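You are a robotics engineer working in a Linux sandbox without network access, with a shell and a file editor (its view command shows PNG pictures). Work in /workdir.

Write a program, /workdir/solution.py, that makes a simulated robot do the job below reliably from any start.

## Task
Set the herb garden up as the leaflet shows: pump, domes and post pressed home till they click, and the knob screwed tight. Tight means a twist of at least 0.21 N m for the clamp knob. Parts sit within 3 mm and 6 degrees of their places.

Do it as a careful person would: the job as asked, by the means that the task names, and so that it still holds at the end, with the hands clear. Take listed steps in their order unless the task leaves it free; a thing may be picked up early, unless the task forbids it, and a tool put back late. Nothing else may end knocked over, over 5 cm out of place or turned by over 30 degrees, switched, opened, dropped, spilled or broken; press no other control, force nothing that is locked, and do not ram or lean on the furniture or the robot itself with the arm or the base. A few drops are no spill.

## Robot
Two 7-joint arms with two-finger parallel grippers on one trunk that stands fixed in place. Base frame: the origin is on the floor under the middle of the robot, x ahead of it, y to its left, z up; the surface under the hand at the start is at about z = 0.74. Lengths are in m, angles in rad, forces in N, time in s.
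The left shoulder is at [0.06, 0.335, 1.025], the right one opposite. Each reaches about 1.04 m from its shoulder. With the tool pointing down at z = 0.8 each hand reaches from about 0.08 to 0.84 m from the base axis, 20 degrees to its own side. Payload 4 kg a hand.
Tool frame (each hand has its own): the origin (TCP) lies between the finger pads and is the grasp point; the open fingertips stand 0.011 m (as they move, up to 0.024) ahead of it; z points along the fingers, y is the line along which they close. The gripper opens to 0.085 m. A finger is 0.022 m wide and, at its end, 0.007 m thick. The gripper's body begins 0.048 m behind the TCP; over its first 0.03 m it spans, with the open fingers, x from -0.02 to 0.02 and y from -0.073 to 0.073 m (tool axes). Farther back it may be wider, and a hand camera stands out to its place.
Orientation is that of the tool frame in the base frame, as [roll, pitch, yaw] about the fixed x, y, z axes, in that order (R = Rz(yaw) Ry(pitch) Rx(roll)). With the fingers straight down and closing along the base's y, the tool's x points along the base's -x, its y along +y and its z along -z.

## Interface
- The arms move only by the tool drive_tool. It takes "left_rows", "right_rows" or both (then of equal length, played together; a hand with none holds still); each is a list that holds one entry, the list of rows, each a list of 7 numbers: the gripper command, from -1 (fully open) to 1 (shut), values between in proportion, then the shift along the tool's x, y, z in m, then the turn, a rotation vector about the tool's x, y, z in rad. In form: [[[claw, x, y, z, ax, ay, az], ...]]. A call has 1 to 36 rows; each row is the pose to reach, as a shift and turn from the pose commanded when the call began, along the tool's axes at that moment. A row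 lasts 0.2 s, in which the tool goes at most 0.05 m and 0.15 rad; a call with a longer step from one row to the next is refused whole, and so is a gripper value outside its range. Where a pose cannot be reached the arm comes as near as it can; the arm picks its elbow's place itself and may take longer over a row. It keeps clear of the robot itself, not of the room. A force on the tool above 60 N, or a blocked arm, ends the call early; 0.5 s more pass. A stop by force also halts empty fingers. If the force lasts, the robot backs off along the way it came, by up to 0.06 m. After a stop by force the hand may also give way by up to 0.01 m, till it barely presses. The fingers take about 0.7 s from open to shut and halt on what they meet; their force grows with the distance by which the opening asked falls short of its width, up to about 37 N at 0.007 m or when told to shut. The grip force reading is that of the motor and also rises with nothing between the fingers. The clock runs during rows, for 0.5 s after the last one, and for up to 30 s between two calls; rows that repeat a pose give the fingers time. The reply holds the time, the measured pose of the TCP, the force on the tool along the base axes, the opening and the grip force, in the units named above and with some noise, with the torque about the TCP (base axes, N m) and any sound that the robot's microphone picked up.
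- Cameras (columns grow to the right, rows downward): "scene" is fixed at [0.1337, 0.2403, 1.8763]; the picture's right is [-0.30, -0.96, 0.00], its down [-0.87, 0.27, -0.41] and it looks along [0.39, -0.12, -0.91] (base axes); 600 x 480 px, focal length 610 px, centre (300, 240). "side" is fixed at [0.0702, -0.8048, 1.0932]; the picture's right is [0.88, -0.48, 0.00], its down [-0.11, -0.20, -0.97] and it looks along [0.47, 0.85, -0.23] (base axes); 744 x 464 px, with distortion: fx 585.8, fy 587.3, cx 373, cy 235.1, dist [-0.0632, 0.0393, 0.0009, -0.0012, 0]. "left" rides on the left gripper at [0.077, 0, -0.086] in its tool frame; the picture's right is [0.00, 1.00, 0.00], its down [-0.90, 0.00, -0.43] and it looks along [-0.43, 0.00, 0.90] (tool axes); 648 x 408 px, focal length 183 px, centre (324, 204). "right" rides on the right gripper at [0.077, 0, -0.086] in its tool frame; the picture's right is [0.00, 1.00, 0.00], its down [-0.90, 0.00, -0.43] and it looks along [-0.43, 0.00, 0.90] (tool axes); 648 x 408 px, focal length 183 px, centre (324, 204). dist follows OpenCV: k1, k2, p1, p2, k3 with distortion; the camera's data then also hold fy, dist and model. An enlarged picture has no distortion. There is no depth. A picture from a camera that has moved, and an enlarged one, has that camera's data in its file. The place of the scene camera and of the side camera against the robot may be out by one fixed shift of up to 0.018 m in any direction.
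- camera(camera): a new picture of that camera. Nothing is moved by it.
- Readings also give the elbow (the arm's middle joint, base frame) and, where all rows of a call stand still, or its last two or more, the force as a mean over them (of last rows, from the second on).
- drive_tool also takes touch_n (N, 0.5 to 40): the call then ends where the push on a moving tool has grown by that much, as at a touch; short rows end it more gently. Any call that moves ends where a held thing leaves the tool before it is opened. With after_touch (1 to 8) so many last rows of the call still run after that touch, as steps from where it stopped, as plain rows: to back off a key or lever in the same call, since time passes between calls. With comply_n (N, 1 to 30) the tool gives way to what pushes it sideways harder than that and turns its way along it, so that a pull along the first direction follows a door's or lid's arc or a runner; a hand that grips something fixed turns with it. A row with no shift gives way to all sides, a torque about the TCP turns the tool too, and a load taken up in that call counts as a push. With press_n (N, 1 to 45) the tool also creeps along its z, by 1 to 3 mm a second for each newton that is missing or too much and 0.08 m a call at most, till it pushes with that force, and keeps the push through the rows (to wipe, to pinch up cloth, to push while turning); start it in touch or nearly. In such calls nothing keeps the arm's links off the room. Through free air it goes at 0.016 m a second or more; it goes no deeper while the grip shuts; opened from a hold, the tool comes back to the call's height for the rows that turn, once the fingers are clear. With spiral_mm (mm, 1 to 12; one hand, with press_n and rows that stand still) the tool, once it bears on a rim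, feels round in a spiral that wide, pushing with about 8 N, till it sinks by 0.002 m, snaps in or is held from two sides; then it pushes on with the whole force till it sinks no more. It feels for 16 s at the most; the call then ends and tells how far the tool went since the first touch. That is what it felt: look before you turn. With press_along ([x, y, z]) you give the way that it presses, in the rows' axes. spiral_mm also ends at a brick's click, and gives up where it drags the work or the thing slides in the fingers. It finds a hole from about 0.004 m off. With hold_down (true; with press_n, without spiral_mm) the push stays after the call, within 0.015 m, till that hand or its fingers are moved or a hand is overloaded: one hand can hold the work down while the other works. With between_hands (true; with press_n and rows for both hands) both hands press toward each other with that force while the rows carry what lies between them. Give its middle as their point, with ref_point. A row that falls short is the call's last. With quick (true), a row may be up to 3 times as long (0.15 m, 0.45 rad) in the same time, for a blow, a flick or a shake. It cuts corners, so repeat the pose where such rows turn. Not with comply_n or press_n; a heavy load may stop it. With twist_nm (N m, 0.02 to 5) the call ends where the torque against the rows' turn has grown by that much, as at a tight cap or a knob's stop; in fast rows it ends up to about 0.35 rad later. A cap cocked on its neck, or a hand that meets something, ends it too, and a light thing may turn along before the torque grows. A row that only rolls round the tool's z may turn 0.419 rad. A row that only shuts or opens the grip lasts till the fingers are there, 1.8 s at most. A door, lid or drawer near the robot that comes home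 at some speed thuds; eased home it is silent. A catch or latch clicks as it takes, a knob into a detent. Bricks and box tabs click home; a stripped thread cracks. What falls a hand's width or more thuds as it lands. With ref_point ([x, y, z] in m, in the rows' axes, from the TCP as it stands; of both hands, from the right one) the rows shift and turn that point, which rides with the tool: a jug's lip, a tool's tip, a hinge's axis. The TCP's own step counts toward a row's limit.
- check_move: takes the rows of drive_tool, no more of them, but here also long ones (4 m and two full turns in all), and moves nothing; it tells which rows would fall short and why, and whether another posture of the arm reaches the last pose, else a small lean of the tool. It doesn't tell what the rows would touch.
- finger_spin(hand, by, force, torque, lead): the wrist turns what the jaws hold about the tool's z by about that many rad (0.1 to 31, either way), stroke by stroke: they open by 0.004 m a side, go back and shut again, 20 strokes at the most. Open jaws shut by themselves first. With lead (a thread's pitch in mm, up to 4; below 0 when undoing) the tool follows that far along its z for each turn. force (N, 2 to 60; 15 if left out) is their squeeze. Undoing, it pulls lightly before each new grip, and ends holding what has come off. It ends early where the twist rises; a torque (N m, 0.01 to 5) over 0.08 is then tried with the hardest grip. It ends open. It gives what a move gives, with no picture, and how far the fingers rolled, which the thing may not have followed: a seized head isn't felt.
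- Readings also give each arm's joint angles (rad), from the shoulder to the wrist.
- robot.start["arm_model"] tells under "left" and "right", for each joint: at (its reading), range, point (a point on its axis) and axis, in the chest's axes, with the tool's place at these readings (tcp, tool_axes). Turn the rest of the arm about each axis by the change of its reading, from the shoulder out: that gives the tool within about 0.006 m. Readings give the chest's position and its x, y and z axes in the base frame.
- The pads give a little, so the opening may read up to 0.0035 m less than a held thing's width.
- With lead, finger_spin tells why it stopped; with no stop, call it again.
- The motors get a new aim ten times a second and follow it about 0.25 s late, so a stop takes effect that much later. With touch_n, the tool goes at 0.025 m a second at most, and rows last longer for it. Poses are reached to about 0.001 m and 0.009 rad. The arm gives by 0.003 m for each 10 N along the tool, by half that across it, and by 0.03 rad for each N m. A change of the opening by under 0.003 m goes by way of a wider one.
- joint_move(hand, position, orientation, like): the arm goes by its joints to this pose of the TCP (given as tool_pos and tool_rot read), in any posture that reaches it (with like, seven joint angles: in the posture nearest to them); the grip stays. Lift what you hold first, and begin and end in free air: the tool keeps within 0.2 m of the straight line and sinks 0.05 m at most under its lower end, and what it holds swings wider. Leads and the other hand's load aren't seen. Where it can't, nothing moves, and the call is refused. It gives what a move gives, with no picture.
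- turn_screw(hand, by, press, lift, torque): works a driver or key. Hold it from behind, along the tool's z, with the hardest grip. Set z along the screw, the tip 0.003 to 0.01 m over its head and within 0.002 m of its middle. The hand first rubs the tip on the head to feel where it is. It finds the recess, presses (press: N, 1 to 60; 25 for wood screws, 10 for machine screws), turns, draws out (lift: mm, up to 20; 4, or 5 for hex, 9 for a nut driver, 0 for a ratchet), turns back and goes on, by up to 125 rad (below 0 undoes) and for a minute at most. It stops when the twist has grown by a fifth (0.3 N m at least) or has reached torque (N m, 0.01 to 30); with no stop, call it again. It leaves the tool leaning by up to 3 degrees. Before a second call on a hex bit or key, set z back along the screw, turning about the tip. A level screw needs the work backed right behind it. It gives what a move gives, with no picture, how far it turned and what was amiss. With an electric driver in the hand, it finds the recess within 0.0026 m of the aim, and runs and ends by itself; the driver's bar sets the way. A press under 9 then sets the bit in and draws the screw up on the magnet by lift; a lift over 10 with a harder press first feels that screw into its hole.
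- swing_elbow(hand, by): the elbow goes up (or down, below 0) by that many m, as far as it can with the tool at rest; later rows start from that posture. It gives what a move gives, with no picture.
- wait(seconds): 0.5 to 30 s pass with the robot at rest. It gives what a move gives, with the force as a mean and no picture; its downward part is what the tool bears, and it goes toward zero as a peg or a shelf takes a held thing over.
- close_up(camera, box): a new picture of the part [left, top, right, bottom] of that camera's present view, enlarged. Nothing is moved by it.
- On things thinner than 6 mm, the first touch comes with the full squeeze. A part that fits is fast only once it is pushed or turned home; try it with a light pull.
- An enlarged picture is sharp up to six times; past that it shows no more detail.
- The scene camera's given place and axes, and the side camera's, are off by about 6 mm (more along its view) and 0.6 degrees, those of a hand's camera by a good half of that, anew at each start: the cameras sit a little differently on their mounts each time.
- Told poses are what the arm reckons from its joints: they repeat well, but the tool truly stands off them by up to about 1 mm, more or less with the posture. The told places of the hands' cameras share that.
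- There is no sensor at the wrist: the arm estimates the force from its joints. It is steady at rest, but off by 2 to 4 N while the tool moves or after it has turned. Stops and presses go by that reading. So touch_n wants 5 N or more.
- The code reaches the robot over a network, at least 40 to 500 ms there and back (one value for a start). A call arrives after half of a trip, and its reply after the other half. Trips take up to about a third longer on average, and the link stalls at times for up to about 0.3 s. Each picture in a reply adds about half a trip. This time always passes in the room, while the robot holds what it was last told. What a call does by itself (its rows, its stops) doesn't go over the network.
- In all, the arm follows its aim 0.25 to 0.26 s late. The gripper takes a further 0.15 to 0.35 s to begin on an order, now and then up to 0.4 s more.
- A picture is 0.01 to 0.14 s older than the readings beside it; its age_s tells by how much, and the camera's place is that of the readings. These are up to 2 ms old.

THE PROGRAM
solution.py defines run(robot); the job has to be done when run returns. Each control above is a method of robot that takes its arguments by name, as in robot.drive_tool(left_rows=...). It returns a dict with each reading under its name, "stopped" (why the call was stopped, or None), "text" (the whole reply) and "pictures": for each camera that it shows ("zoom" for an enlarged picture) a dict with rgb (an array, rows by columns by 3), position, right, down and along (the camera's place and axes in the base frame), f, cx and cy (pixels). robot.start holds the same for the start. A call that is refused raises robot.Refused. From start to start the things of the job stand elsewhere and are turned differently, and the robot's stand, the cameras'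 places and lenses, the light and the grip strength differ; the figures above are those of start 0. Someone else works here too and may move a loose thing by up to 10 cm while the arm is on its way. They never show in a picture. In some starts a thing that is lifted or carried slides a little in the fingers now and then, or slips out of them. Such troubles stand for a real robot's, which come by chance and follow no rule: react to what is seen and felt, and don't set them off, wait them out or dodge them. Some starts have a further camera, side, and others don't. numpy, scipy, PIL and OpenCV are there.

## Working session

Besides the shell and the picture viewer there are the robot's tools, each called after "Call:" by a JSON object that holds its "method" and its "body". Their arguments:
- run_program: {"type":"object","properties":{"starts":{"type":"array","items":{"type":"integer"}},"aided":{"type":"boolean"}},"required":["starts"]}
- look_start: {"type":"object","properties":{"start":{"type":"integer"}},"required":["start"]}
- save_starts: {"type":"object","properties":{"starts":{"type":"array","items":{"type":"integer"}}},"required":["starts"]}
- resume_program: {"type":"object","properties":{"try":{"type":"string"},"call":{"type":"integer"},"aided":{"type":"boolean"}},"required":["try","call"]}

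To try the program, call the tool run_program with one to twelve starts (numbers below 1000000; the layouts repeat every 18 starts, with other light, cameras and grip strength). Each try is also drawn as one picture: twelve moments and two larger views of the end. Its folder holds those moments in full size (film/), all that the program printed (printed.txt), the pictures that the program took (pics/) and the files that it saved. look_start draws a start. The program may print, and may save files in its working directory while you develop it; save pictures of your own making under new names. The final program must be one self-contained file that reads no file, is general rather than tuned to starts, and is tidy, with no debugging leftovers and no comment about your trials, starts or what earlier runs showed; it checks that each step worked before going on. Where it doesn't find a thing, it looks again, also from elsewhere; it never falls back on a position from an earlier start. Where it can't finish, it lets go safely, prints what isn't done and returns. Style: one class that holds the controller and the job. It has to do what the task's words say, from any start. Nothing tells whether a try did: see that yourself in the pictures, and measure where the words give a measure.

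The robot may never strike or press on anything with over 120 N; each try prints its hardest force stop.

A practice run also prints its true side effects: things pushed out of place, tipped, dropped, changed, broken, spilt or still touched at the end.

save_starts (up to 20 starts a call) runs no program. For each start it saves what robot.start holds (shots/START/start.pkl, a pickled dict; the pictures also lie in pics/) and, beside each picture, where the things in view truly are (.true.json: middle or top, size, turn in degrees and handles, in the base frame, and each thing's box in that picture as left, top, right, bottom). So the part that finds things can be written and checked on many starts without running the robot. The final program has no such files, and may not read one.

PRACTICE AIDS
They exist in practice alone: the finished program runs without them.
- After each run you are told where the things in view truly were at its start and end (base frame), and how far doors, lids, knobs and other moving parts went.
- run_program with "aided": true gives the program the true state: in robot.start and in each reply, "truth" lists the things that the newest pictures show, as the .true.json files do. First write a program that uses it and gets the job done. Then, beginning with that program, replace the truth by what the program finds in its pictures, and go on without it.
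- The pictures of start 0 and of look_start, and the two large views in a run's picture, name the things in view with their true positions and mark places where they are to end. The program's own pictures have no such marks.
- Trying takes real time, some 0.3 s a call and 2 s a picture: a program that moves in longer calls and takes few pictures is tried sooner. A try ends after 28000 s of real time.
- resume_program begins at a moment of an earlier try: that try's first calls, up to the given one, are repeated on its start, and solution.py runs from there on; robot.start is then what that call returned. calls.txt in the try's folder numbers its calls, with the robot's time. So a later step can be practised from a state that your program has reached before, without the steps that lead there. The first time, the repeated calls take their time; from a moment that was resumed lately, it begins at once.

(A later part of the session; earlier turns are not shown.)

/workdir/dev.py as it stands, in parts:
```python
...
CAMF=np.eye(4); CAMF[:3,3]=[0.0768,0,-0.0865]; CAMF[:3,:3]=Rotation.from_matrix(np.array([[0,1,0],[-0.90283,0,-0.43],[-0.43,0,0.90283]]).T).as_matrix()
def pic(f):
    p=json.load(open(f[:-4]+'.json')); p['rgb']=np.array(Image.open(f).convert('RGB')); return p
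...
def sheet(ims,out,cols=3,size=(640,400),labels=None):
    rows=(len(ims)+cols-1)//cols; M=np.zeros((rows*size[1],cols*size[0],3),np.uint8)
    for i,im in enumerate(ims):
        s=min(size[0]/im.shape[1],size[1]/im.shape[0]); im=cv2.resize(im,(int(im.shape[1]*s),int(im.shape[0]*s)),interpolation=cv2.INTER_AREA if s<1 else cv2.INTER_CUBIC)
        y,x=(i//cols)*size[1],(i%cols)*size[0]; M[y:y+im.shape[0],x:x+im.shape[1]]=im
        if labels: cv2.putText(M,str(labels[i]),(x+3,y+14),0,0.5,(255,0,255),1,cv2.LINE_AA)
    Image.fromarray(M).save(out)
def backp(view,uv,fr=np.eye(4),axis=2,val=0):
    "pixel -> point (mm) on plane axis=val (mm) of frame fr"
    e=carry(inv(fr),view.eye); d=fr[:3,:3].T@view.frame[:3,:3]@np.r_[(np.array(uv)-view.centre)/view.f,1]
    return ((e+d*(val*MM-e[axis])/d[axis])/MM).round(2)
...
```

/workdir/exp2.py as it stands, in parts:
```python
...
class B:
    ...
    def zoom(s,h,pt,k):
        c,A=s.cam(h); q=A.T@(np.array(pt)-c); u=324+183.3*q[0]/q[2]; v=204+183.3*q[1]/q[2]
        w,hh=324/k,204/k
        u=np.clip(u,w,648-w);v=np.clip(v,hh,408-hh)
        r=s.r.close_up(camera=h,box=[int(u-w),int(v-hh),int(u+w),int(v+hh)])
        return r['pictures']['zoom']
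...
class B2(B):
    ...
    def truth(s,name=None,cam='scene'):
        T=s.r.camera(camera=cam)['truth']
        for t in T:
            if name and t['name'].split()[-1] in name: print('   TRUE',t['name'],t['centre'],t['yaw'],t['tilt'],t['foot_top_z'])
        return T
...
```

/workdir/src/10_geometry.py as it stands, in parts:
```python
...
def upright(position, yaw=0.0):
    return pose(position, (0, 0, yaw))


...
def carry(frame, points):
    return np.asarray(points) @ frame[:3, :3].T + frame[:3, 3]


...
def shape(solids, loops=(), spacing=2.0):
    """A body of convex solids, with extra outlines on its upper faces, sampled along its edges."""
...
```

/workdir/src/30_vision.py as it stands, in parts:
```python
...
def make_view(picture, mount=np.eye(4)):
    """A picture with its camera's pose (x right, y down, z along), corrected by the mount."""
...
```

Call:
{"method": "run_program", "body": {"starts": [0,1,2,3,4,5,6,7,8,9,10,11], "aided": true}}

```text
start 0: the program ran to its end; ended at 26 s after 16 calls; force stops 0; side effects: none; picture: runs/010_start0/film.png
truly, at the start (base frame, m): herb garden tank middle [0.664, 0.054, 0.78], turned -110.0 degrees; planting deck middle [0.439, 0.265, 0.746], turned -105.0 degrees; net basket middle [0.426, -0.295, 0.765], turned 106.0 degrees; basil seed plug middle [0.716, -0.123, 0.769], turned -72.0 degrees; net basket middle [0.499, -0.051, 0.765], turned -159.0 degrees; basil seed plug middle [0.661, -0.217, 0.769], turned 20.0 degrees; net basket middle [0.393, -0.089, 0.765], turned 159.0 degrees; basil seed plug middle [0.744, -0.195, 0.769], turned -84.0 degrees; grow light hood middle [0.79, 0.466, 0.75], turned 12.0 degrees; water pump middle [0.622, 0.377, 0.755], turned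 40.0 degrees; grow dome middle [0.563, -0.15, 0.76], turned 59.0 degrees; grow dome middle [0.448, 0.039, 0.76], turned 65.0 degrees; grow dome middle [0.875, -0.186, 0.76], turned 180.0 degrees; lamp post middle [0.705, 0.262, 0.847], turned -91.0 degrees; clamp knob middle [0.798, -0.122, 0.75], turned -91.0 degrees; packing block middle [0.705, 0.262, 0.757], turned -91.0 degrees
truly, at the end (base frame, m): herb garden tank middle [0.664, 0.054, 0.78], turned -110.0 degrees; planting deck middle [0.439, 0.265, 0.746], turned -105.0 degrees; net basket middle [0.426, -0.295, 0.765], turned 106.0 degrees; basil seed plug middle [0.716, -0.123, 0.769], turned -72.0 degrees; net basket middle [0.499, -0.051, 0.765], turned -159.0 degrees; basil seed plug middle [0.661, -0.217, 0.769], turned 20.0 degrees; net basket middle [0.393, -0.089, 0.765], turned 159.0 degrees; basil seed plug middle [0.744, -0.195, 0.769], turned -84.0 degrees; grow light hood middle [0.79, 0.466, 0.75], turned 12.0 degrees; water pump middle [0.622, 0.377, 0.755], turned 40.0 degrees; grow dome middle [0.563, -0.15, 0.76], turned 59.0 degrees; grow dome middle [0.448, 0.039, 0.76], turned 65.0 degrees; grow dome middle [0.875, -0.186, 0.76], turned 180.0 degrees; lamp post middle [0.705, 0.262, 0.847], turned -91.0 degrees; clamp knob middle [0.798, -0.122, 0.75], turned -91.0 degrees

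start 1: the program ran to its end; ended at 28 s after 16 calls; force stops 0; side effects: none; picture: runs/010_start1/film.png
truly, at the start (base frame, m): herb garden tank middle [0.732, 0.104, 0.78], turned 74.0 degrees; planting deck middle [0.418, 0.284, 0.746], turned -115.0 degrees; net basket middle [0.632, -0.254, 0.765], turned -133.0 degrees; basil seed plug middle [0.536, 0.122, 0.769], turned 164.0 degrees; net basket middle [0.373, -0.036, 0.765], turned -47.0 degrees; basil seed plug middle [0.873, -0.329, 0.769], turned -135.0 degrees; net basket middle [0.749, -0.233, 0.765], turned -175.0 degrees; basil seed plug middle [0.669, -0.144, 0.769], turned -57.0 degrees; grow light hood middle [0.692, 0.419, 0.75], turned -79.0 degrees; water pump middle [0.574, 0.004, 0.755], turned -105.0 degrees; grow dome middle [0.579, -0.082, 0.76], turned 18.0 degrees; grow dome middle [0.781, -0.38, 0.76], turned 117.0 degrees; grow dome middle [0.493, -0.271, 0.76], turned 7.0 degrees; lamp post middle [0.822, 0.344, 0.847], turned -93.0 degrees; clamp knob middle [0.719, -0.086, 0.75], turned 0.0 degrees
truly, at the end (base frame, m): herb garden tank middle [0.732, 0.104, 0.78], turned 74.0 degrees; planting deck middle [0.418, 0.284, 0.746], turned -115.0 degrees; net basket middle [0.632, -0.254, 0.765], turned -133.0 degrees; basil seed plug middle [0.536, 0.122, 0.769], turned 164.0 degrees; net basket middle [0.373, -0.036, 0.765], turned -47.0 degrees; basil seed plug middle [0.873, -0.329, 0.769], turned -135.0 degrees; net basket middle [0.749, -0.233, 0.765], turned -175.0 degrees; basil seed plug middle [0.669, -0.144, 0.769], turned -57.0 degrees; grow light hood middle [0.692, 0.419, 0.75], turned -79.0 degrees; water pump middle [0.574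, 0.004, 0.755], turned -105.0 degrees; grow dome middle [0.579, -0.082, 0.76], turned 18.0 degrees; grow dome middle [0.781, -0.38, 0.76], turned 117.0 degrees; grow dome middle [0.493, -0.271, 0.76], turned 7.0 degrees; lamp post middle [0.822, 0.344, 0.847], turned -93.0 degrees; clamp knob middle [0.719, -0.086, 0.75], turned 0.0 degrees

start 2: the program ran to its end; ended at 29 s after 16 calls; force stops 0; side effects: none; picture: runs/010_start2/film.png
truly, at the start (base frame, m): herb garden tank middle [0.715, 0.24, 0.78], turned -92.0 degrees; planting deck middle [0.476, 0.422, 0.746], turned 94.0 degrees; net basket middle [0.705, -0.244, 0.765], turned 32.0 degrees; basil seed plug middle [0.512, 0.203, 0.769], turned 106.0 degrees; net basket middle [0.494, 0.106, 0.765], turned 159.0 degrees; basil seed plug middle [0.82, -0.022, 0.769], turned -59.0 degrees; net basket middle [0.521, -0.254, 0.765], turned -136.0 degrees; basil seed plug middle [0.481, -0.016, 0.769], turned 90.0 degrees; grow light hood middle [0.744, 0.538, 0.75], turned -84.0 degrees; water pump middle [0.593, 0.151, 0.755], turned 39.0 degrees; grow dome middle [0.671, -0.066, 0.76], turned -173.0 degrees; grow dome middle [0.694, 0.052, 0.76], turned 10.0 degrees; grow dome middle [0.733, -0.155, 0.76], turned 15.0 degrees; lamp post middle [0.88, 0.441, 0.847], turned -58.0 degrees; clamp knob middle [0.834, 0.222, 0.75], turned -34.0 degrees
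truly, at the end (base frame, m): herb garden tank middle [0.715, 0.24, 0.78], turned -92.0 degrees; planting deck middle [0.476, 0.422, 0.746], turned 94.0 degrees; net basket middle [0.705, -0.244, 0.765], turned 32.0 degrees; basil seed plug middle [0.512, 0.203, 0.769], turned 106.0 degrees; net basket middle [0.494, 0.106, 0.765], turned 159.0 degrees; basil seed plug middle [0.82, -0.022, 0.769], turned -59.0 degrees; net basket middle [0.521, -0.254, 0.765], turned -136.0 degrees; basil seed plug middle [0.481, -0.016, 0.769], turned 90.0 degrees; grow light hood middle [0.744, 0.538, 0.75], turned -84.0 degrees; water pump middle [0.593, 0.151, 0.755], turned 39.0 degrees; grow dome middle [0.671, -0.066, 0.76], turned -173.0 degrees; grow dome middle [0.694, 0.052, 0.76], turned 10.0 degrees; grow dome middle [0.733, -0.155, 0.76], turned 15.0 degrees; lamp post middle [0.88, 0.441, 0.847], turned -58.0 degrees; clamp knob middle [0.834, 0.222, 0.75], turned -34.0 degrees

start 3: the program ran to its end; ended at 22 s after 15 calls; force stops 0; side effects: none; picture: runs/010_start3/film.png
truly, at the start (base frame, m): herb garden tank middle [0.716, 0.056, 0.78], turned -99.0 degrees; planting deck middle [0.511, 0.417, 0.746], turned -88.0 degrees; net basket middle [0.688, -0.133, 0.765], turned -110.0 degrees; basil seed plug middle [0.776, -0.128, 0.769], turned -82.0 degrees; net basket middle [0.649, -0.258, 0.765], turned -47.0 degrees; basil seed plug middle [0.559, -0.238, 0.769], turned -64.0 degrees; net basket middle [0.695, -0.411, 0.765], turned 40.0 degrees; basil seed plug middle [0.492, -0.426, 0.769], turned 66.0 degrees; grow light hood middle [0.655, 0.379, 0.75], turned -85.0 degrees; water pump middle [0.393, -0.104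, 0.755], turned -159.0 degrees; grow dome middle [0.776, -0.221, 0.76], turned -168.0 degrees; grow dome middle [0.575, -0.148, 0.76], turned -95.0 degrees; grow dome middle [0.369, -0.233, 0.76], turned 102.0 degrees; lamp post middle [0.797, 0.27, 0.847], turned -86.0 degrees; clamp knob middle [0.572, 0.166, 0.75], turned 77.0 degrees
truly, at the end (base frame, m): herb garden tank middle [0.716, 0.056, 0.78], turned -99.0 degrees; planting deck middle [0.511, 0.417, 0.746], turned -88.0 degrees; net basket middle [0.688, -0.133, 0.765], turned -110.0 degrees; basil seed plug middle [0.776, -0.128, 0.769], turned -82.0 degrees; net basket middle [0.649, -0.258, 0.765], turned -47.0 degrees; basil seed plug middle [0.559, -0.238, 0.769], turned -64.0 degrees; net basket middle [0.695, -0.411, 0.765], turned 40.0 degrees; basil seed plug middle [0.492, -0.426, 0.769], turned 66.0 degrees; grow light hood middle [0.655, 0.379, 0.75], turned -85.0 degrees; water pump middle [0.393, -0.104, 0.755], turned -159.0 degrees; grow dome middle [0.776, -0.221, 0.76], turned -168.0 degrees; grow dome middle [0.575, -0.148, 0.76], turned -95.0 degrees; grow dome middle [0.369, -0.233, 0.76], turned 102.0 degrees; lamp post middle [0.797, 0.27, 0.847], turned -86.0 degrees; clamp knob middle [0.572, 0.166, 0.75], turned 77.0 degrees

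start 4: the program ran to its end; ended at 27 s after 16 calls; force stops 0; side effects: none; picture: runs/010_start4/film.png
truly, at the start (base frame, m): herb garden tank middle [0.721, 0.081, 0.78], turned -83.0 degrees; planting deck middle [0.494, 0.424, 0.746], turned 83.0 degrees; net basket middle [0.571, -0.081, 0.765], turned 51.0 degrees; basil seed plug middle [0.721, -0.219, 0.769], turned -113.0 degrees; net basket middle [0.4, -0.235, 0.765], turned -59.0 degrees; basil seed plug middle [0.485, -0.266, 0.769], turned -157.0 degrees; net basket middle [0.772, -0.346, 0.765], turned -14.0 degrees; basil seed plug middle [0.913, -0.213, 0.769], turned 77.0 degrees; grow light hood middle [0.695, 0.447, 0.75], turned -109.0 degrees; water pump middle [0.526, 0.118, 0.755], turned 94.0 degrees; grow dome middle [0.444, 0.128, 0.76], turned 174.0 degrees; grow dome middle [0.466, -0.121, 0.76], turned -38.0 degrees; grow dome middle [0.782, -0.106, 0.76], turned -39.0 degrees; lamp post middle [0.802, 0.273, 0.847], turned -96.0 degrees; clamp knob middle [0.535, 0.215, 0.75], turned 137.0 degrees
truly, at the end (base frame, m): herb garden tank middle [0.721, 0.081, 0.78], turned -83.0 degrees; planting deck middle [0.494, 0.424, 0.746], turned 83.0 degrees; net basket middle [0.571, -0.081, 0.765], turned 51.0 degrees; basil seed plug middle [0.721, -0.219, 0.769], turned -113.0 degrees; net basket middle [0.4, -0.235, 0.765], turned -59.0 degrees; basil seed plug middle [0.485, -0.266, 0.769], turned -157.0 degrees; net basket middle [0.772, -0.346, 0.765], turned -14.0 degrees; basil seed plug middle [0.913, -0.213, 0.769], turned 77.0 degrees; grow light hood middle [0.695, 0.447, 0.75], turned -109.0 degrees; water pump middle [0.526, 0.118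, 0.755], turned 94.0 degrees; grow dome middle [0.444, 0.128, 0.76], turned 174.0 degrees; grow dome middle [0.466, -0.121, 0.76], turned -38.0 degrees; grow dome middle [0.782, -0.106, 0.76], turned -39.0 degrees; lamp post middle [0.802, 0.273, 0.847], turned -96.0 degrees; clamp knob middle [0.535, 0.215, 0.75], turned 137.0 degrees

start 5: the program ran to its end; ended at 26 s after 16 calls; force stops 0; side effects: none; picture: runs/010_start5/film.png
truly, at the start (base frame, m): herb garden tank middle [0.739, 0.143, 0.78], turned -89.0 degrees; planting deck middle [0.45, 0.421, 0.746], turned 147.0 degrees; net basket middle [0.824, -0.057, 0.765], turned 83.0 degrees; basil seed plug middle [0.46, 0.221, 0.769], turned -60.0 degrees; net basket middle [0.595, -0.051, 0.765], turned -124.0 degrees; basil seed plug middle [0.51, 0.044, 0.769], turned 149.0 degrees; net basket middle [0.422, -0.17, 0.765], turned 163.0 degrees; basil seed plug middle [0.723, -0.184, 0.769], turned 152.0 degrees; grow light hood middle [0.759, 0.483, 0.75], turned -112.0 degrees; water pump middle [0.622, 0.143, 0.755], turned -115.0 degrees; grow dome middle [0.64, -0.245, 0.76], turned -137.0 degrees; grow dome middle [0.766, -0.292, 0.76], turned -38.0 degrees; grow dome middle [0.874, -0.201, 0.76], turned 67.0 degrees; lamp post middle [0.864, 0.276, 0.847], turned -82.0 degrees; clamp knob middle [0.655, -0.122, 0.75], turned 8.0 degrees
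truly, at the end (base frame, m): herb garden tank middle [0.739, 0.143, 0.78], turned -89.0 degrees; planting deck middle [0.45, 0.421, 0.746], turned 147.0 degrees; net basket middle [0.824, -0.057, 0.765], turned 83.0 degrees; basil seed plug middle [0.46, 0.221, 0.769], turned -60.0 degrees; net basket middle [0.595, -0.051, 0.765], turned -124.0 degrees; basil seed plug middle [0.51, 0.044, 0.769], turned 149.0 degrees; net basket middle [0.422, -0.17, 0.765], turned 163.0 degrees; basil seed plug middle [0.723, -0.184, 0.769], turned 152.0 degrees; grow light hood middle [0.759, 0.483, 0.75], turned -112.0 degrees; water pump middle [0.622, 0.143, 0.755], turned -115.0 degrees; grow dome middle [0.64, -0.245, 0.76], turned -137.0 degrees; grow dome middle [0.766, -0.292, 0.76], turned -38.0 degrees; grow dome middle [0.874, -0.201, 0.76], turned 67.0 degrees; lamp post middle [0.864, 0.276, 0.847], turned -82.0 degrees; clamp knob middle [0.655, -0.122, 0.75], turned 8.0 degrees

start 6: the program ran to its end; ended at 26 s after 16 calls; force stops 0; side effects: none; picture: runs/010_start6/film.png
truly, at the start (base frame, m): herb garden tank middle [0.666, 0.111, 0.78], turned -88.0 degrees; planting deck middle [0.385, 0.286, 0.746], turned 162.0 degrees; net basket middle [0.505, 0.158, 0.765], turned 105.0 degrees; basil seed plug middle [0.472, -0.159, 0.769], turned 167.0 degrees; net basket middle [0.503, 0.04, 0.765], turned 2.0 degrees; basil seed plug middle [0.375, -0.254, 0.769], turned -60.0 degrees; net basket middle [0.592, -0.283, 0.765], turned 94.0 degrees; basil seed plug middle [0.651, -0.117, 0.769], turned 90.0 degrees; grow light hood middle [0.488, 0.519, 0.75], turned -50.0 degrees; water pump middle [0.467, -0.046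, 0.755], turned -63.0 degrees; grow dome middle [0.768, -0.27, 0.76], turned 56.0 degrees; grow dome middle [0.746, -0.092, 0.76], turned 29.0 degrees; grow dome middle [0.567, -0.13, 0.76], turned -177.0 degrees; lamp post middle [0.734, 0.335, 0.847], turned -119.0 degrees; clamp knob middle [0.388, 0.12, 0.75], turned 175.0 degrees
truly, at the end (base frame, m): herb garden tank middle [0.666, 0.111, 0.78], turned -88.0 degrees; planting deck middle [0.385, 0.286, 0.746], turned 162.0 degrees; net basket middle [0.505, 0.158, 0.765], turned 105.0 degrees; basil seed plug middle [0.472, -0.159, 0.769], turned 167.0 degrees; net basket middle [0.503, 0.04, 0.765], turned 2.0 degrees; basil seed plug middle [0.375, -0.254, 0.769], turned -60.0 degrees; net basket middle [0.592, -0.283, 0.765], turned 94.0 degrees; basil seed plug middle [0.651, -0.117, 0.769], turned 90.0 degrees; grow light hood middle [0.488, 0.519, 0.75], turned -50.0 degrees; water pump middle [0.467, -0.046, 0.755], turned -63.0 degrees; grow dome middle [0.768, -0.27, 0.76], turned 56.0 degrees; grow dome middle [0.746, -0.092, 0.76], turned 29.0 degrees; grow dome middle [0.567, -0.13, 0.76], turned -177.0 degrees; lamp post middle [0.734, 0.335, 0.847], turned -119.0 degrees; clamp knob middle [0.388, 0.12, 0.75], turned 175.0 degrees

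start 7: the program ran to its end; ended at 31 s after 16 calls; force stops 0; side effects: none; picture: runs/010_start7/film.png
truly, at the start (base frame, m): herb garden tank middle [0.637, 0.171, 0.78], turned -90.0 degrees; planting deck middle [0.428, 0.459, 0.746], turned 33.0 degrees; net basket middle [0.758, -0.057, 0.765], turned 88.0 degrees; basil seed plug middle [0.424, -0.115, 0.769], turned -60.0 degrees; net basket middle [0.576, -0.347, 0.765], turned -176.0 degrees; basil seed plug middle [0.666, 0.003, 0.769], turned 78.0 degrees; net basket middle [0.509, -0.117, 0.765], turned 64.0 degrees; basil seed plug middle [0.598, -0.17, 0.769], turned -169.0 degrees; grow light hood middle [0.637, 0.442, 0.75], turned -83.0 degrees; water pump middle [0.419, 0.162, 0.755], turned -23.0 degrees; grow dome middle [0.758, 0.2, 0.76], turned 117.0 degrees; grow dome middle [0.511, 0.112, 0.76], turned 49.0 degrees; grow dome middle [0.795, -0.179, 0.76], turned -77.0 degrees; lamp post middle [0.776, 0.365, 0.847], turned -90.0 degrees; clamp knob middle [0.501, 0.188, 0.75], turned -139.0 degrees; packing block middle [0.776, 0.365, 0.757], turned -90.0 degrees
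truly, at the end (base frame, m): herb garden tank middle [0.637, 0.171, 0.78], turned -90.0 degrees; planting deck middle [0.428, 0.459, 0.746], turned 33.0 degrees; net basket middle [0.758, -0.057, 0.765], turned 88.0 degrees; basil seed plug middle [0.424, -0.115, 0.769], turned -60.0 degrees; net basket middle [0.576, -0.347, 0.765], turned -176.0 degrees; basil seed plug middle [0.666, 0.003, 0.769], turned 78.0 degrees; net basket middle [0.509, -0.117, 0.765], turned 64.0 degrees; basil seed plug middle [0.598, -0.17, 0.769], turned -169.0 degrees; grow light hood middle [0.637, 0.442, 0.75], turned -83.0 degrees; water pump middle [0.419, 0.162, 0.755], turned -23.0 degrees; grow dome middle [0.758, 0.2, 0.76], turned 117.0 degrees; grow dome middle [0.511, 0.112, 0.76], turned 49.0 degrees; grow dome middle [0.795, -0.179, 0.76], turned -77.0 degrees; lamp post middle [0.776, 0.365, 0.847], turned -90.0 degrees; clamp knob middle [0.501, 0.188, 0.75], turned -139.0 degrees

start 8: the program ran to its end; ended at 29 s after 16 calls; force stops 0; side effects: none; picture: runs/010_start8/film.png
truly, at the start (base frame, m): herb garden tank middle [0.643, 0.183, 0.78], turned -89.0 degrees; planting deck middle [0.408, 0.422, 0.746], turned -83.0 degrees; net basket middle [0.512, -0.298, 0.765], turned 104.0 degrees; basil seed plug middle [0.593, -0.319, 0.769], turned 54.0 degrees; net basket middle [0.705, -0.06, 0.765], turned 91.0 degrees; basil seed plug middle [0.745, 0.048, 0.769], turned 85.0 degrees; net basket middle [0.53, 0.116, 0.765], turned -9.0 degrees; basil seed plug middle [0.56, -0.193, 0.769], turned -96.0 degrees; grow light hood middle [0.629, 0.494, 0.75], turned -88.0 degrees; water pump middle [0.625, 0.345, 0.755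], turned -19.0 degrees; grow dome middle [0.63, -0.244, 0.76], turned -91.0 degrees; grow dome middle [0.556, -0.043, 0.76], turned 106.0 degrees; grow dome middle [0.716, -0.181, 0.76], turned 128.0 degrees; lamp post middle [0.735, 0.36, 0.847], turned -90.0 degrees; clamp knob middle [0.537, 0.257, 0.75], turned -132.0 degrees; packing block middle [0.735, 0.36, 0.757], turned -90.0 degrees
truly, at the end (base frame, m): herb garden tank middle [0.643, 0.183, 0.78], turned -89.0 degrees; planting deck middle [0.408, 0.422, 0.746], turned -83.0 degrees; net basket middle [0.512, -0.298, 0.765], turned 104.0 degrees; basil seed plug middle [0.593, -0.319, 0.769], turned 54.0 degrees; net basket middle [0.705, -0.06, 0.765], turned 91.0 degrees; basil seed plug middle [0.745, 0.048, 0.769], turned 85.0 degrees; net basket middle [0.53, 0.116, 0.765], turned -9.0 degrees; basil seed plug middle [0.56, -0.193, 0.769], turned -96.0 degrees; grow light hood middle [0.629, 0.494, 0.75], turned -88.0 degrees; water pump middle [0.625, 0.345, 0.755], turned -19.0 degrees; grow dome middle [0.63, -0.244, 0.76], turned -91.0 degrees; grow dome middle [0.556, -0.043, 0.76], turned 106.0 degrees; grow dome middle [0.716, -0.181, 0.76], turned 128.0 degrees; lamp post middle [0.735, 0.36, 0.847], turned -90.0 degrees; clamp knob middle [0.537, 0.257, 0.75], turned -132.0 degrees

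start 9: the program ran to its end; ended at 22 s after 15 calls; force stops 0; side effects: none; picture: runs/010_start9/film.png
truly, at the start (base frame, m): herb garden tank middle [0.749, 0.232, 0.78], turned 94.0 degrees; planting deck middle [0.422, 0.569, 0.746], turned -3.0 degrees; net basket middle [0.615, 0.273, 0.765], turned -117.0 degrees; basil seed plug middle [0.495, 0.302, 0.769], turned 146.0 degrees; net basket middle [0.424, 0.172, 0.765], turned 169.0 degrees; basil seed plug middle [0.463, 0.019, 0.769], turned 105.0 degrees; net basket middle [0.556, 0.161, 0.765], turned -16.0 degrees; basil seed plug middle [0.528, 0.037, 0.769], turned 11.0 degrees; grow light hood middle [0.661, 0.57, 0.75], turned -87.0 degrees; water pump middle [0.496, 0.382, 0.755], turned 143.0 degrees; grow dome middle [0.63, -0.143, 0.76], turned 119.0 degrees; grow dome middle [0.664, -0.033, 0.76], turned -17.0 degrees; grow dome middle [0.63, 0.072, 0.76], turned 177.0 degrees; lamp post middle [0.801, 0.477, 0.847], turned -81.0 degrees; clamp knob middle [0.582, 0.409, 0.75], turned -50.0 degrees; packing block middle [0.801, 0.477, 0.757], turned -81.0 degrees
truly, at the end (base frame, m): herb garden tank middle [0.749, 0.232, 0.78], turned 94.0 degrees; planting deck middle [0.422, 0.569, 0.746], turned -3.0 degrees; net basket middle [0.615, 0.273, 0.765], turned -117.0 degrees; basil seed plug middle [0.495, 0.302, 0.769], turned 146.0 degrees; net basket middle [0.424, 0.172, 0.765], turned 169.0 degrees; basil seed plug middle [0.463, 0.019, 0.769], turned 105.0 degrees; net basket middle [0.556, 0.161, 0.765], turned -16.0 degrees; basil seed plug middle [0.528, 0.037, 0.769], turned 11.0 degrees; grow light hood middle [0.661, 0.57, 0.75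], turned -87.0 degrees; water pump middle [0.496, 0.382, 0.755], turned 143.0 degrees; grow dome middle [0.63, -0.143, 0.76], turned 119.0 degrees; grow dome middle [0.664, -0.033, 0.76], turned -17.0 degrees; grow dome middle [0.63, 0.072, 0.76], turned 177.0 degrees; lamp post middle [0.801, 0.477, 0.847], turned -81.0 degrees; clamp knob middle [0.582, 0.409, 0.75], turned -50.0 degrees

start 10: the program ran to its end; ended at 29 s after 16 calls; force stops 0; side effects: none; picture: runs/010_start10/film.png
truly, at the start (base frame, m): herb garden tank middle [0.74, 0.117, 0.78], turned -89.0 degrees; planting deck middle [0.45, 0.298, 0.746], turned 7.0 degrees; net basket middle [0.582, 0.1, 0.765], turned 125.0 degrees; basil seed plug middle [0.686, -0.064, 0.769], turned 133.0 degrees; net basket middle [0.755, -0.297, 0.765], turned -34.0 degrees; basil seed plug middle [0.848, -0.191, 0.769], turned -17.0 degrees; net basket middle [0.485, 0.13, 0.765], turned 164.0 degrees; basil seed plug middle [0.519, -0.21, 0.769], turned 68.0 degrees; grow light hood middle [0.706, 0.397, 0.75], turned -90.0 degrees; water pump middle [0.618, 0.192, 0.755], turned 94.0 degrees; grow dome middle [0.563, -0.021, 0.76], turned 89.0 degrees; grow dome middle [0.815, -0.085, 0.76], turned 155.0 degrees; grow dome middle [0.432, -0.243, 0.76], turned -78.0 degrees; lamp post middle [0.893, 0.221, 0.847], turned -70.0 degrees; clamp knob middle [0.681, -0.297, 0.75], turned -129.0 degrees
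truly, at the end (base frame, m): herb garden tank middle [0.74, 0.117, 0.78], turned -89.0 degrees; planting deck middle [0.45, 0.298, 0.746], turned 7.0 degrees; net basket middle [0.582, 0.1, 0.765], turned 125.0 degrees; basil seed plug middle [0.686, -0.064, 0.769], turned 133.0 degrees; net basket middle [0.755, -0.297, 0.765], turned -34.0 degrees; basil seed plug middle [0.848, -0.191, 0.769], turned -17.0 degrees; net basket middle [0.485, 0.13, 0.765], turned 164.0 degrees; basil seed plug middle [0.519, -0.21, 0.769], turned 68.0 degrees; grow light hood middle [0.706, 0.397, 0.75], turned -90.0 degrees; water pump middle [0.618, 0.192, 0.755], turned 94.0 degrees; grow dome middle [0.563, -0.021, 0.76], turned 89.0 degrees; grow dome middle [0.815, -0.085, 0.76], turned 155.0 degrees; grow dome middle [0.432, -0.243, 0.76], turned -78.0 degrees; lamp post middle [0.893, 0.221, 0.847], turned -70.0 degrees; clamp knob middle [0.681, -0.297, 0.75], turned -129.0 degrees

start 11: the program crashed; ended at 5 s after 5 calls; force stops 0; side effects: none; picture: runs/010_start11/film.png
truly, at the start (base frame, m): herb garden tank middle [0.759, 0.15, 0.78], turned -79.0 degrees; planting deck middle [0.463, 0.487, 0.746], turned -100.0 degrees; net basket middle [0.571, 0.335, 0.765], turned -80.0 degrees; basil seed plug middle [0.512, 0.144, 0.769], turned -152.0 degrees; net basket middle [0.408, 0.121, 0.765], turned -137.0 degrees; basil seed plug middle [0.806, -0.046, 0.769], turned -25.0 degrees; net basket middle [0.619, 0.138, 0.765], turned -168.0 degrees; basil seed plug middle [0.616, -0.207, 0.769], turned -177.0 degrees; grow light hood middle [0.744, 0.57, 0.75], turned -88.0 degrees; water pump middle [0.717, 0.357, 0.755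], turned 82.0 degrees; grow dome middle [0.704, -0.126, 0.76], turned -88.0 degrees; grow dome middle [0.585, 0.023, 0.76], turned -98.0 degrees; grow dome middle [0.504, 0.004, 0.76], turned -62.0 degrees; lamp post middle [0.839, 0.471, 0.847], turned -87.0 degrees; clamp knob middle [0.524, -0.127, 0.75], turned 112.0 degrees
truly, at the end (base frame, m): herb garden tank middle [0.759, 0.15, 0.78], turned -79.0 degrees; planting deck middle [0.463, 0.487, 0.746], turned -100.0 degrees; net basket middle [0.571, 0.335, 0.765], turned -80.0 degrees; basil seed plug middle [0.512, 0.144, 0.769], turned -152.0 degrees; net basket middle [0.408, 0.121, 0.765], turned -137.0 degrees; basil seed plug middle [0.806, -0.046, 0.769], turned -25.0 degrees; net basket middle [0.619, 0.138, 0.765], turned -168.0 degrees; basil seed plug middle [0.616, -0.207, 0.769], turned -177.0 degrees; grow light hood middle [0.744, 0.57, 0.75], turned -88.0 degrees; water pump middle [0.717, 0.357, 0.755], turned 82.0 degrees; grow dome middle [0.704, -0.126, 0.76], turned -88.0 degrees; grow dome middle [0.585, 0.023, 0.76], turned -98.0 degrees; grow dome middle [0.504, 0.004, 0.76], turned -62.0 degrees; lamp post middle [0.839, 0.471, 0.847], turned -87.0 degrees; clamp knob middle [0.524, -0.127, 0.75], turned 112.0 degrees
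Traceback (most recent call last):
  File "solution.py", line 91, in run
    b.go(h,[0.22,s*0.66,1.08],s*1.1)
    ~~~~^^^^^^^^^^^^^^^^^^^^^^^^^^^^
  File "solution.py", line 70, in go
    s.last=s.r.drive_tool(**{h+'_rows':[rows]},**kw); s.cmd[h]=c[-1]
           ~~~~~~~~~~~~~~^^^^^^^^^^^^^^^^^^^^^^^^^^^
Refused: row 1 steps farther than a row can; nothing moved
```

```bash
cd /workdir; grep -E "reach|stopped" runs/010*/log.txt | sed -E 's/ F .* w / /' | cut -c1-330
cat >> dev.py <<'E'
def mosaic(files):
    P=[pic(f) for f in files]; p=dict(P[0]); p['rgb']=np.vstack([np.hstack([P[0]['rgb'],P[1]['rgb']]),np.hstack([P[2]['rgb'],P[3]['rgb']])]); return p
E
python3 - <<'E'
import sys; sys.path.insert(0,'/workdir')
from dev import *
import pickle
for s in range(18):
    S=pickle.load(open(f'shots/{s}/start.pkl','rb'))
    if s in(0,1,3,7,9,11,12,15,17): print(s,*[np.round(S[h+k],2) for h in('left','right') for k in('_tool_pos','_joint angles')],S['pictures']['scene']['rgb'].shape[:2])
ims=[]
for s in (0,2,3,7,8,9):
    F=sorted(glob.glob(f'runs/010_start{s}/pics/*zoom.png'))[4:]; ims.append(mosaic(F)['rgb'])
print([(pic(f)['f'],pic(f)['cx'],pic(f)['cy']) for f in F])
for s in range(11): print([ (t['centre'],t['size'],t['yaw'],t['foot_top_z']) for t in json.load(open(f'runs/010_start{s}/truth.json')) if 'leaf' in t['name']],end='')
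sheet(ims,'v/a.png',3,(600,480))
E
```

```text
runs/010_start11/log.txt:t4.6 l [0.3964 0.3894 1.0609] e [ 36.4 -30.6 -19.1] [  1.  -3. 533.] 0.0852 0.0 ['left hand out of reach, approached as far as the arm can: row 9 (row 9: joint 6, 7 at its end (1 is at the shoulder); short by 0.015 m and 0.157 rad)']
0 [0.43 0.16 1.05] [ 0.04  0.29 -0.53  1.53  0.15  1.36  2.56] [ 0.44 -0.14  1.09] [ 0.02  0.31 -0.62  1.4   0.18  1.48  2.51] (480, 600)
1 [0.42 0.19 1.1 ] [-0.42  0.34 -1.12  1.46  0.31  1.53  2.45] [ 0.48 -0.26  1.08] [-0.57  0.54 -1.26  1.4   0.51  1.56  2.49] (480, 600)
3 [0.54 0.06 1.09] [ 0.4   0.61 -0.26  0.87  0.15  1.67  2.55] [ 0.5  -0.34  1.  ] [ 0.7   0.51  1.13  1.6  -0.48  1.33 -2.64] (480, 600)
7 [0.49 0.23 1.04] [-0.48  0.61 -1.24  1.45  0.58  1.48  2.4 ] [ 0.43 -0.15  1.05] [-0.05  0.34 -0.69  1.52  0.22  1.36  2.48] (480, 600)
9 [0.53 0.57 1.03] [-0.13  0.58  0.64  1.2  -0.34  1.46 -2.41] [0.38 0.02 1.  ] [ 0.83  0.42 -0.    1.45  0.    1.26  2.31] (480, 600)
11 [0.47 0.34 1.03] [ 2.21 -0.66  1.63  1.65  0.66  1.48  2.51] [ 0.45 -0.11  1.07] [ 0.21  0.36 -0.46  1.36  0.16  1.46  2.48] (480, 600)
12 [0.43 0.15 1.07] [-0.1   0.34 -0.76  1.48  0.23  1.42  2.47] [ 0.46 -0.28  1.1 ] [-0.69  0.5  -1.33  1.41  0.49  1.59  2.55] (480, 600)
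15 [0.48 0.26 1.04] [-0.41  0.39 -0.82  1.53  0.29  1.35  2.7 ] [ 0.43 -0.16  1.1 ] [-0.03  0.28 -0.62  1.4   0.16  1.52  2.56] (480, 600)
17 [0.48 0.4  1.01] [ 0.32  0.35  0.69  1.62 -0.23  1.26 -2.73] [ 0.45 -0.11  1.07] [ 0.17  0.36 -0.5   1.38  0.18  1.44  2.47] (480, 600)
[(1089.3, 600.0, 480.0), (1089.3, 0.0, 480.0), (1089.3, 600.0, 0.0), (1089.3, 0.0, 0.0)]
[][][][][][][][][][][]
```

View /workdir/v/a.png

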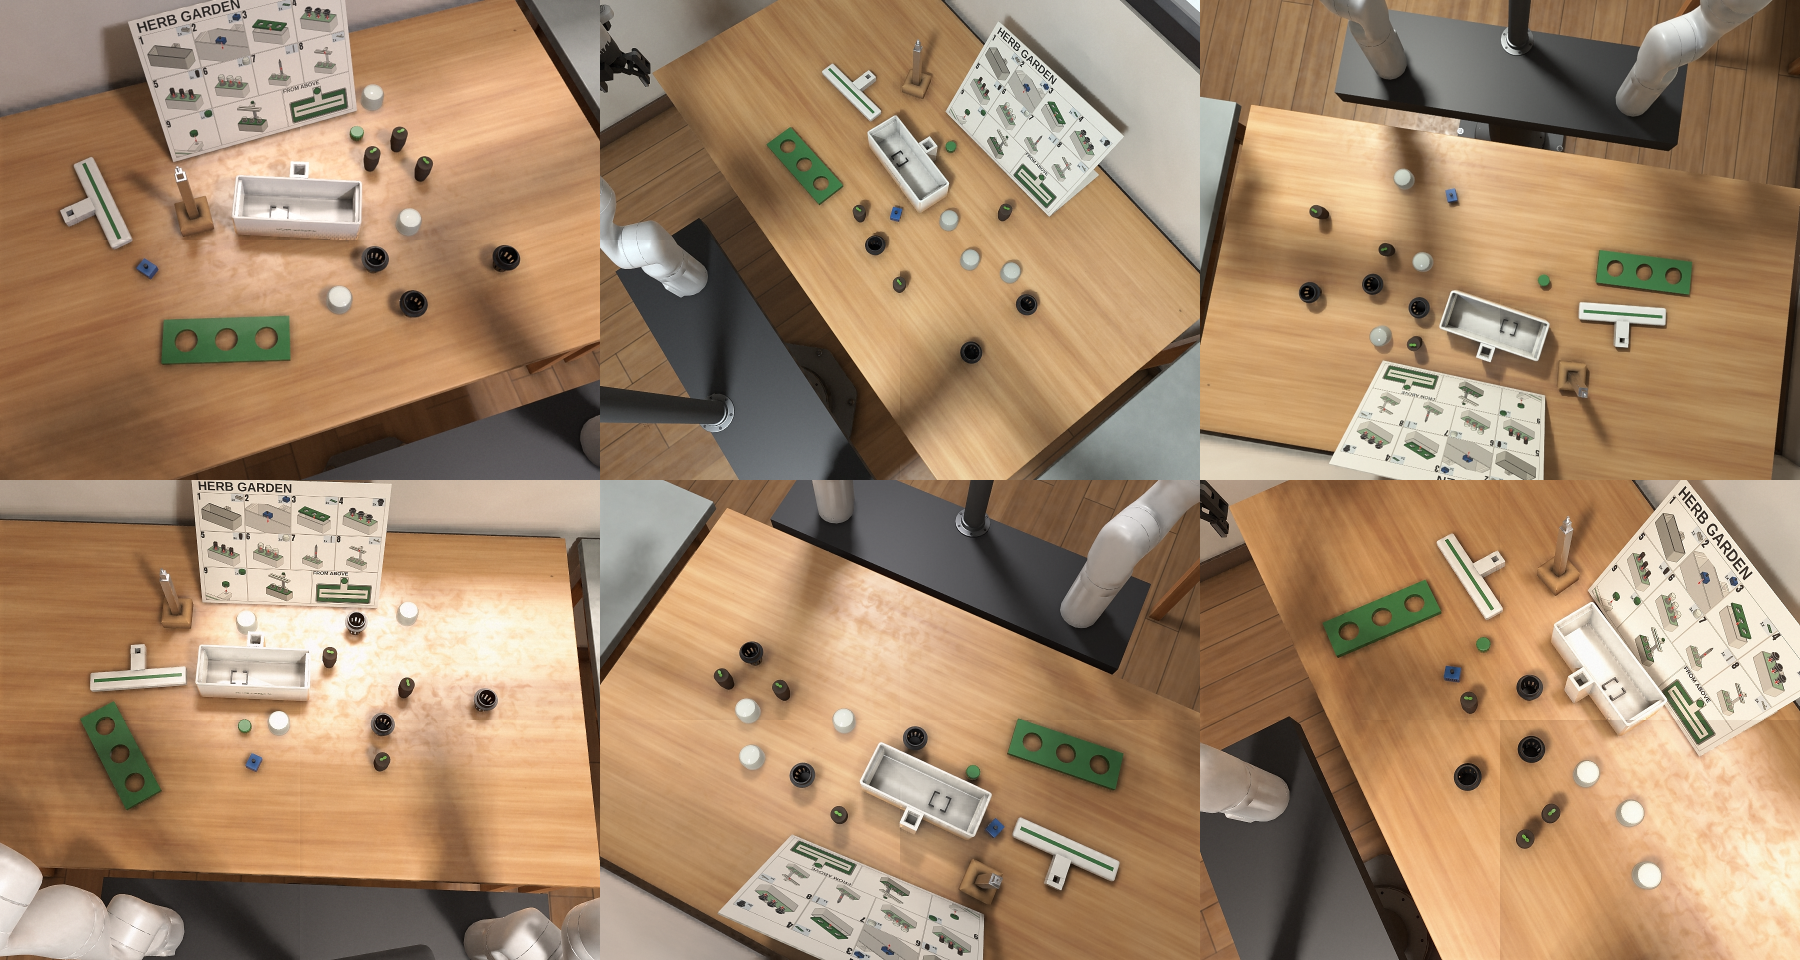

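```bash
cd /workdir
cat > /tmp/m.py <<'E'
import sys,re; sys.path.insert(0,'/workdir')
from dev import *
E=[]
for s in range(11):
    L=open(f'runs/010_start{s}/log.txt').read().split('\n'); F=sorted(glob.glob(f'runs/010_start{s}/pics/*zoom.png'))
    for l,f in((L[0],F[1]),(L[3],F[3])):
        p=np.array(re.search(r'\[([^\]]*)\]',l).group(1).split(),float); fr=make_view(pic(f)).frame; R=fr[:3,:3]@CAMF[:3,:3].T; E.append(R.T@(fr[:3,3]-p))
print(np.mean(E,0)*1000,np.std(E,0)*1000)
M=np.load('v/mount7.npy'); v=make_view(pic('runs/005_start7/pics/154_zoom.png'),M)
print('leaflet corner',backp(v,(378,238),val=740),backp(v,(647,245),val=740))
S=make_view(mosaic(sorted(glob.glob('runs/010_start7/pics/*zoom.png'))[4:]))
print([backp(S,np.array(u)*2,val=z) for u,z in[((202,122),740),((376,127),740),((391,4),1005)]])
ims=[]
for s in (1,3,5):
    t=[t for t in json.load(open(f'shots/{s}/pics/000_side.true.json'))['things'] if 'pump' in t['name']][0]; b=t['box']; p=pic(f'shots/{s}/pics/000_side.png')
    print(carry(inv(upright(t['centre'],np.radians(t['yaw']))),p['position'])); ims.append(p['rgb'][b[1]-3:b[3]+3,b[0]-3:b[2]+3])
ims.append(pic(sorted(glob.glob('runs/005_start7/pics/*zoom.png'))[16])['rgb'])
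sheet(ims,'v/a.png',4,(250,200))
E
python3 /tmp/m.py
```

```text
[ 76.6922   0.0753 -86.5334] [0.4105 0.2945 0.4818]
leaflet corner [822.3  306.09 740.  ] [819.07   5.49 740.  ]
[array([837.35, 318.02, 740.  ]), array([ 840.26, -105.94,  740.  ]), array([ 989.74, -108.5 , 1005.  ])]
[ 0.8211 -0.0389  0.5612]
[-0.0866 -0.9928  0.5391]
[ 1.0188 -0.0221  0.4132]
```

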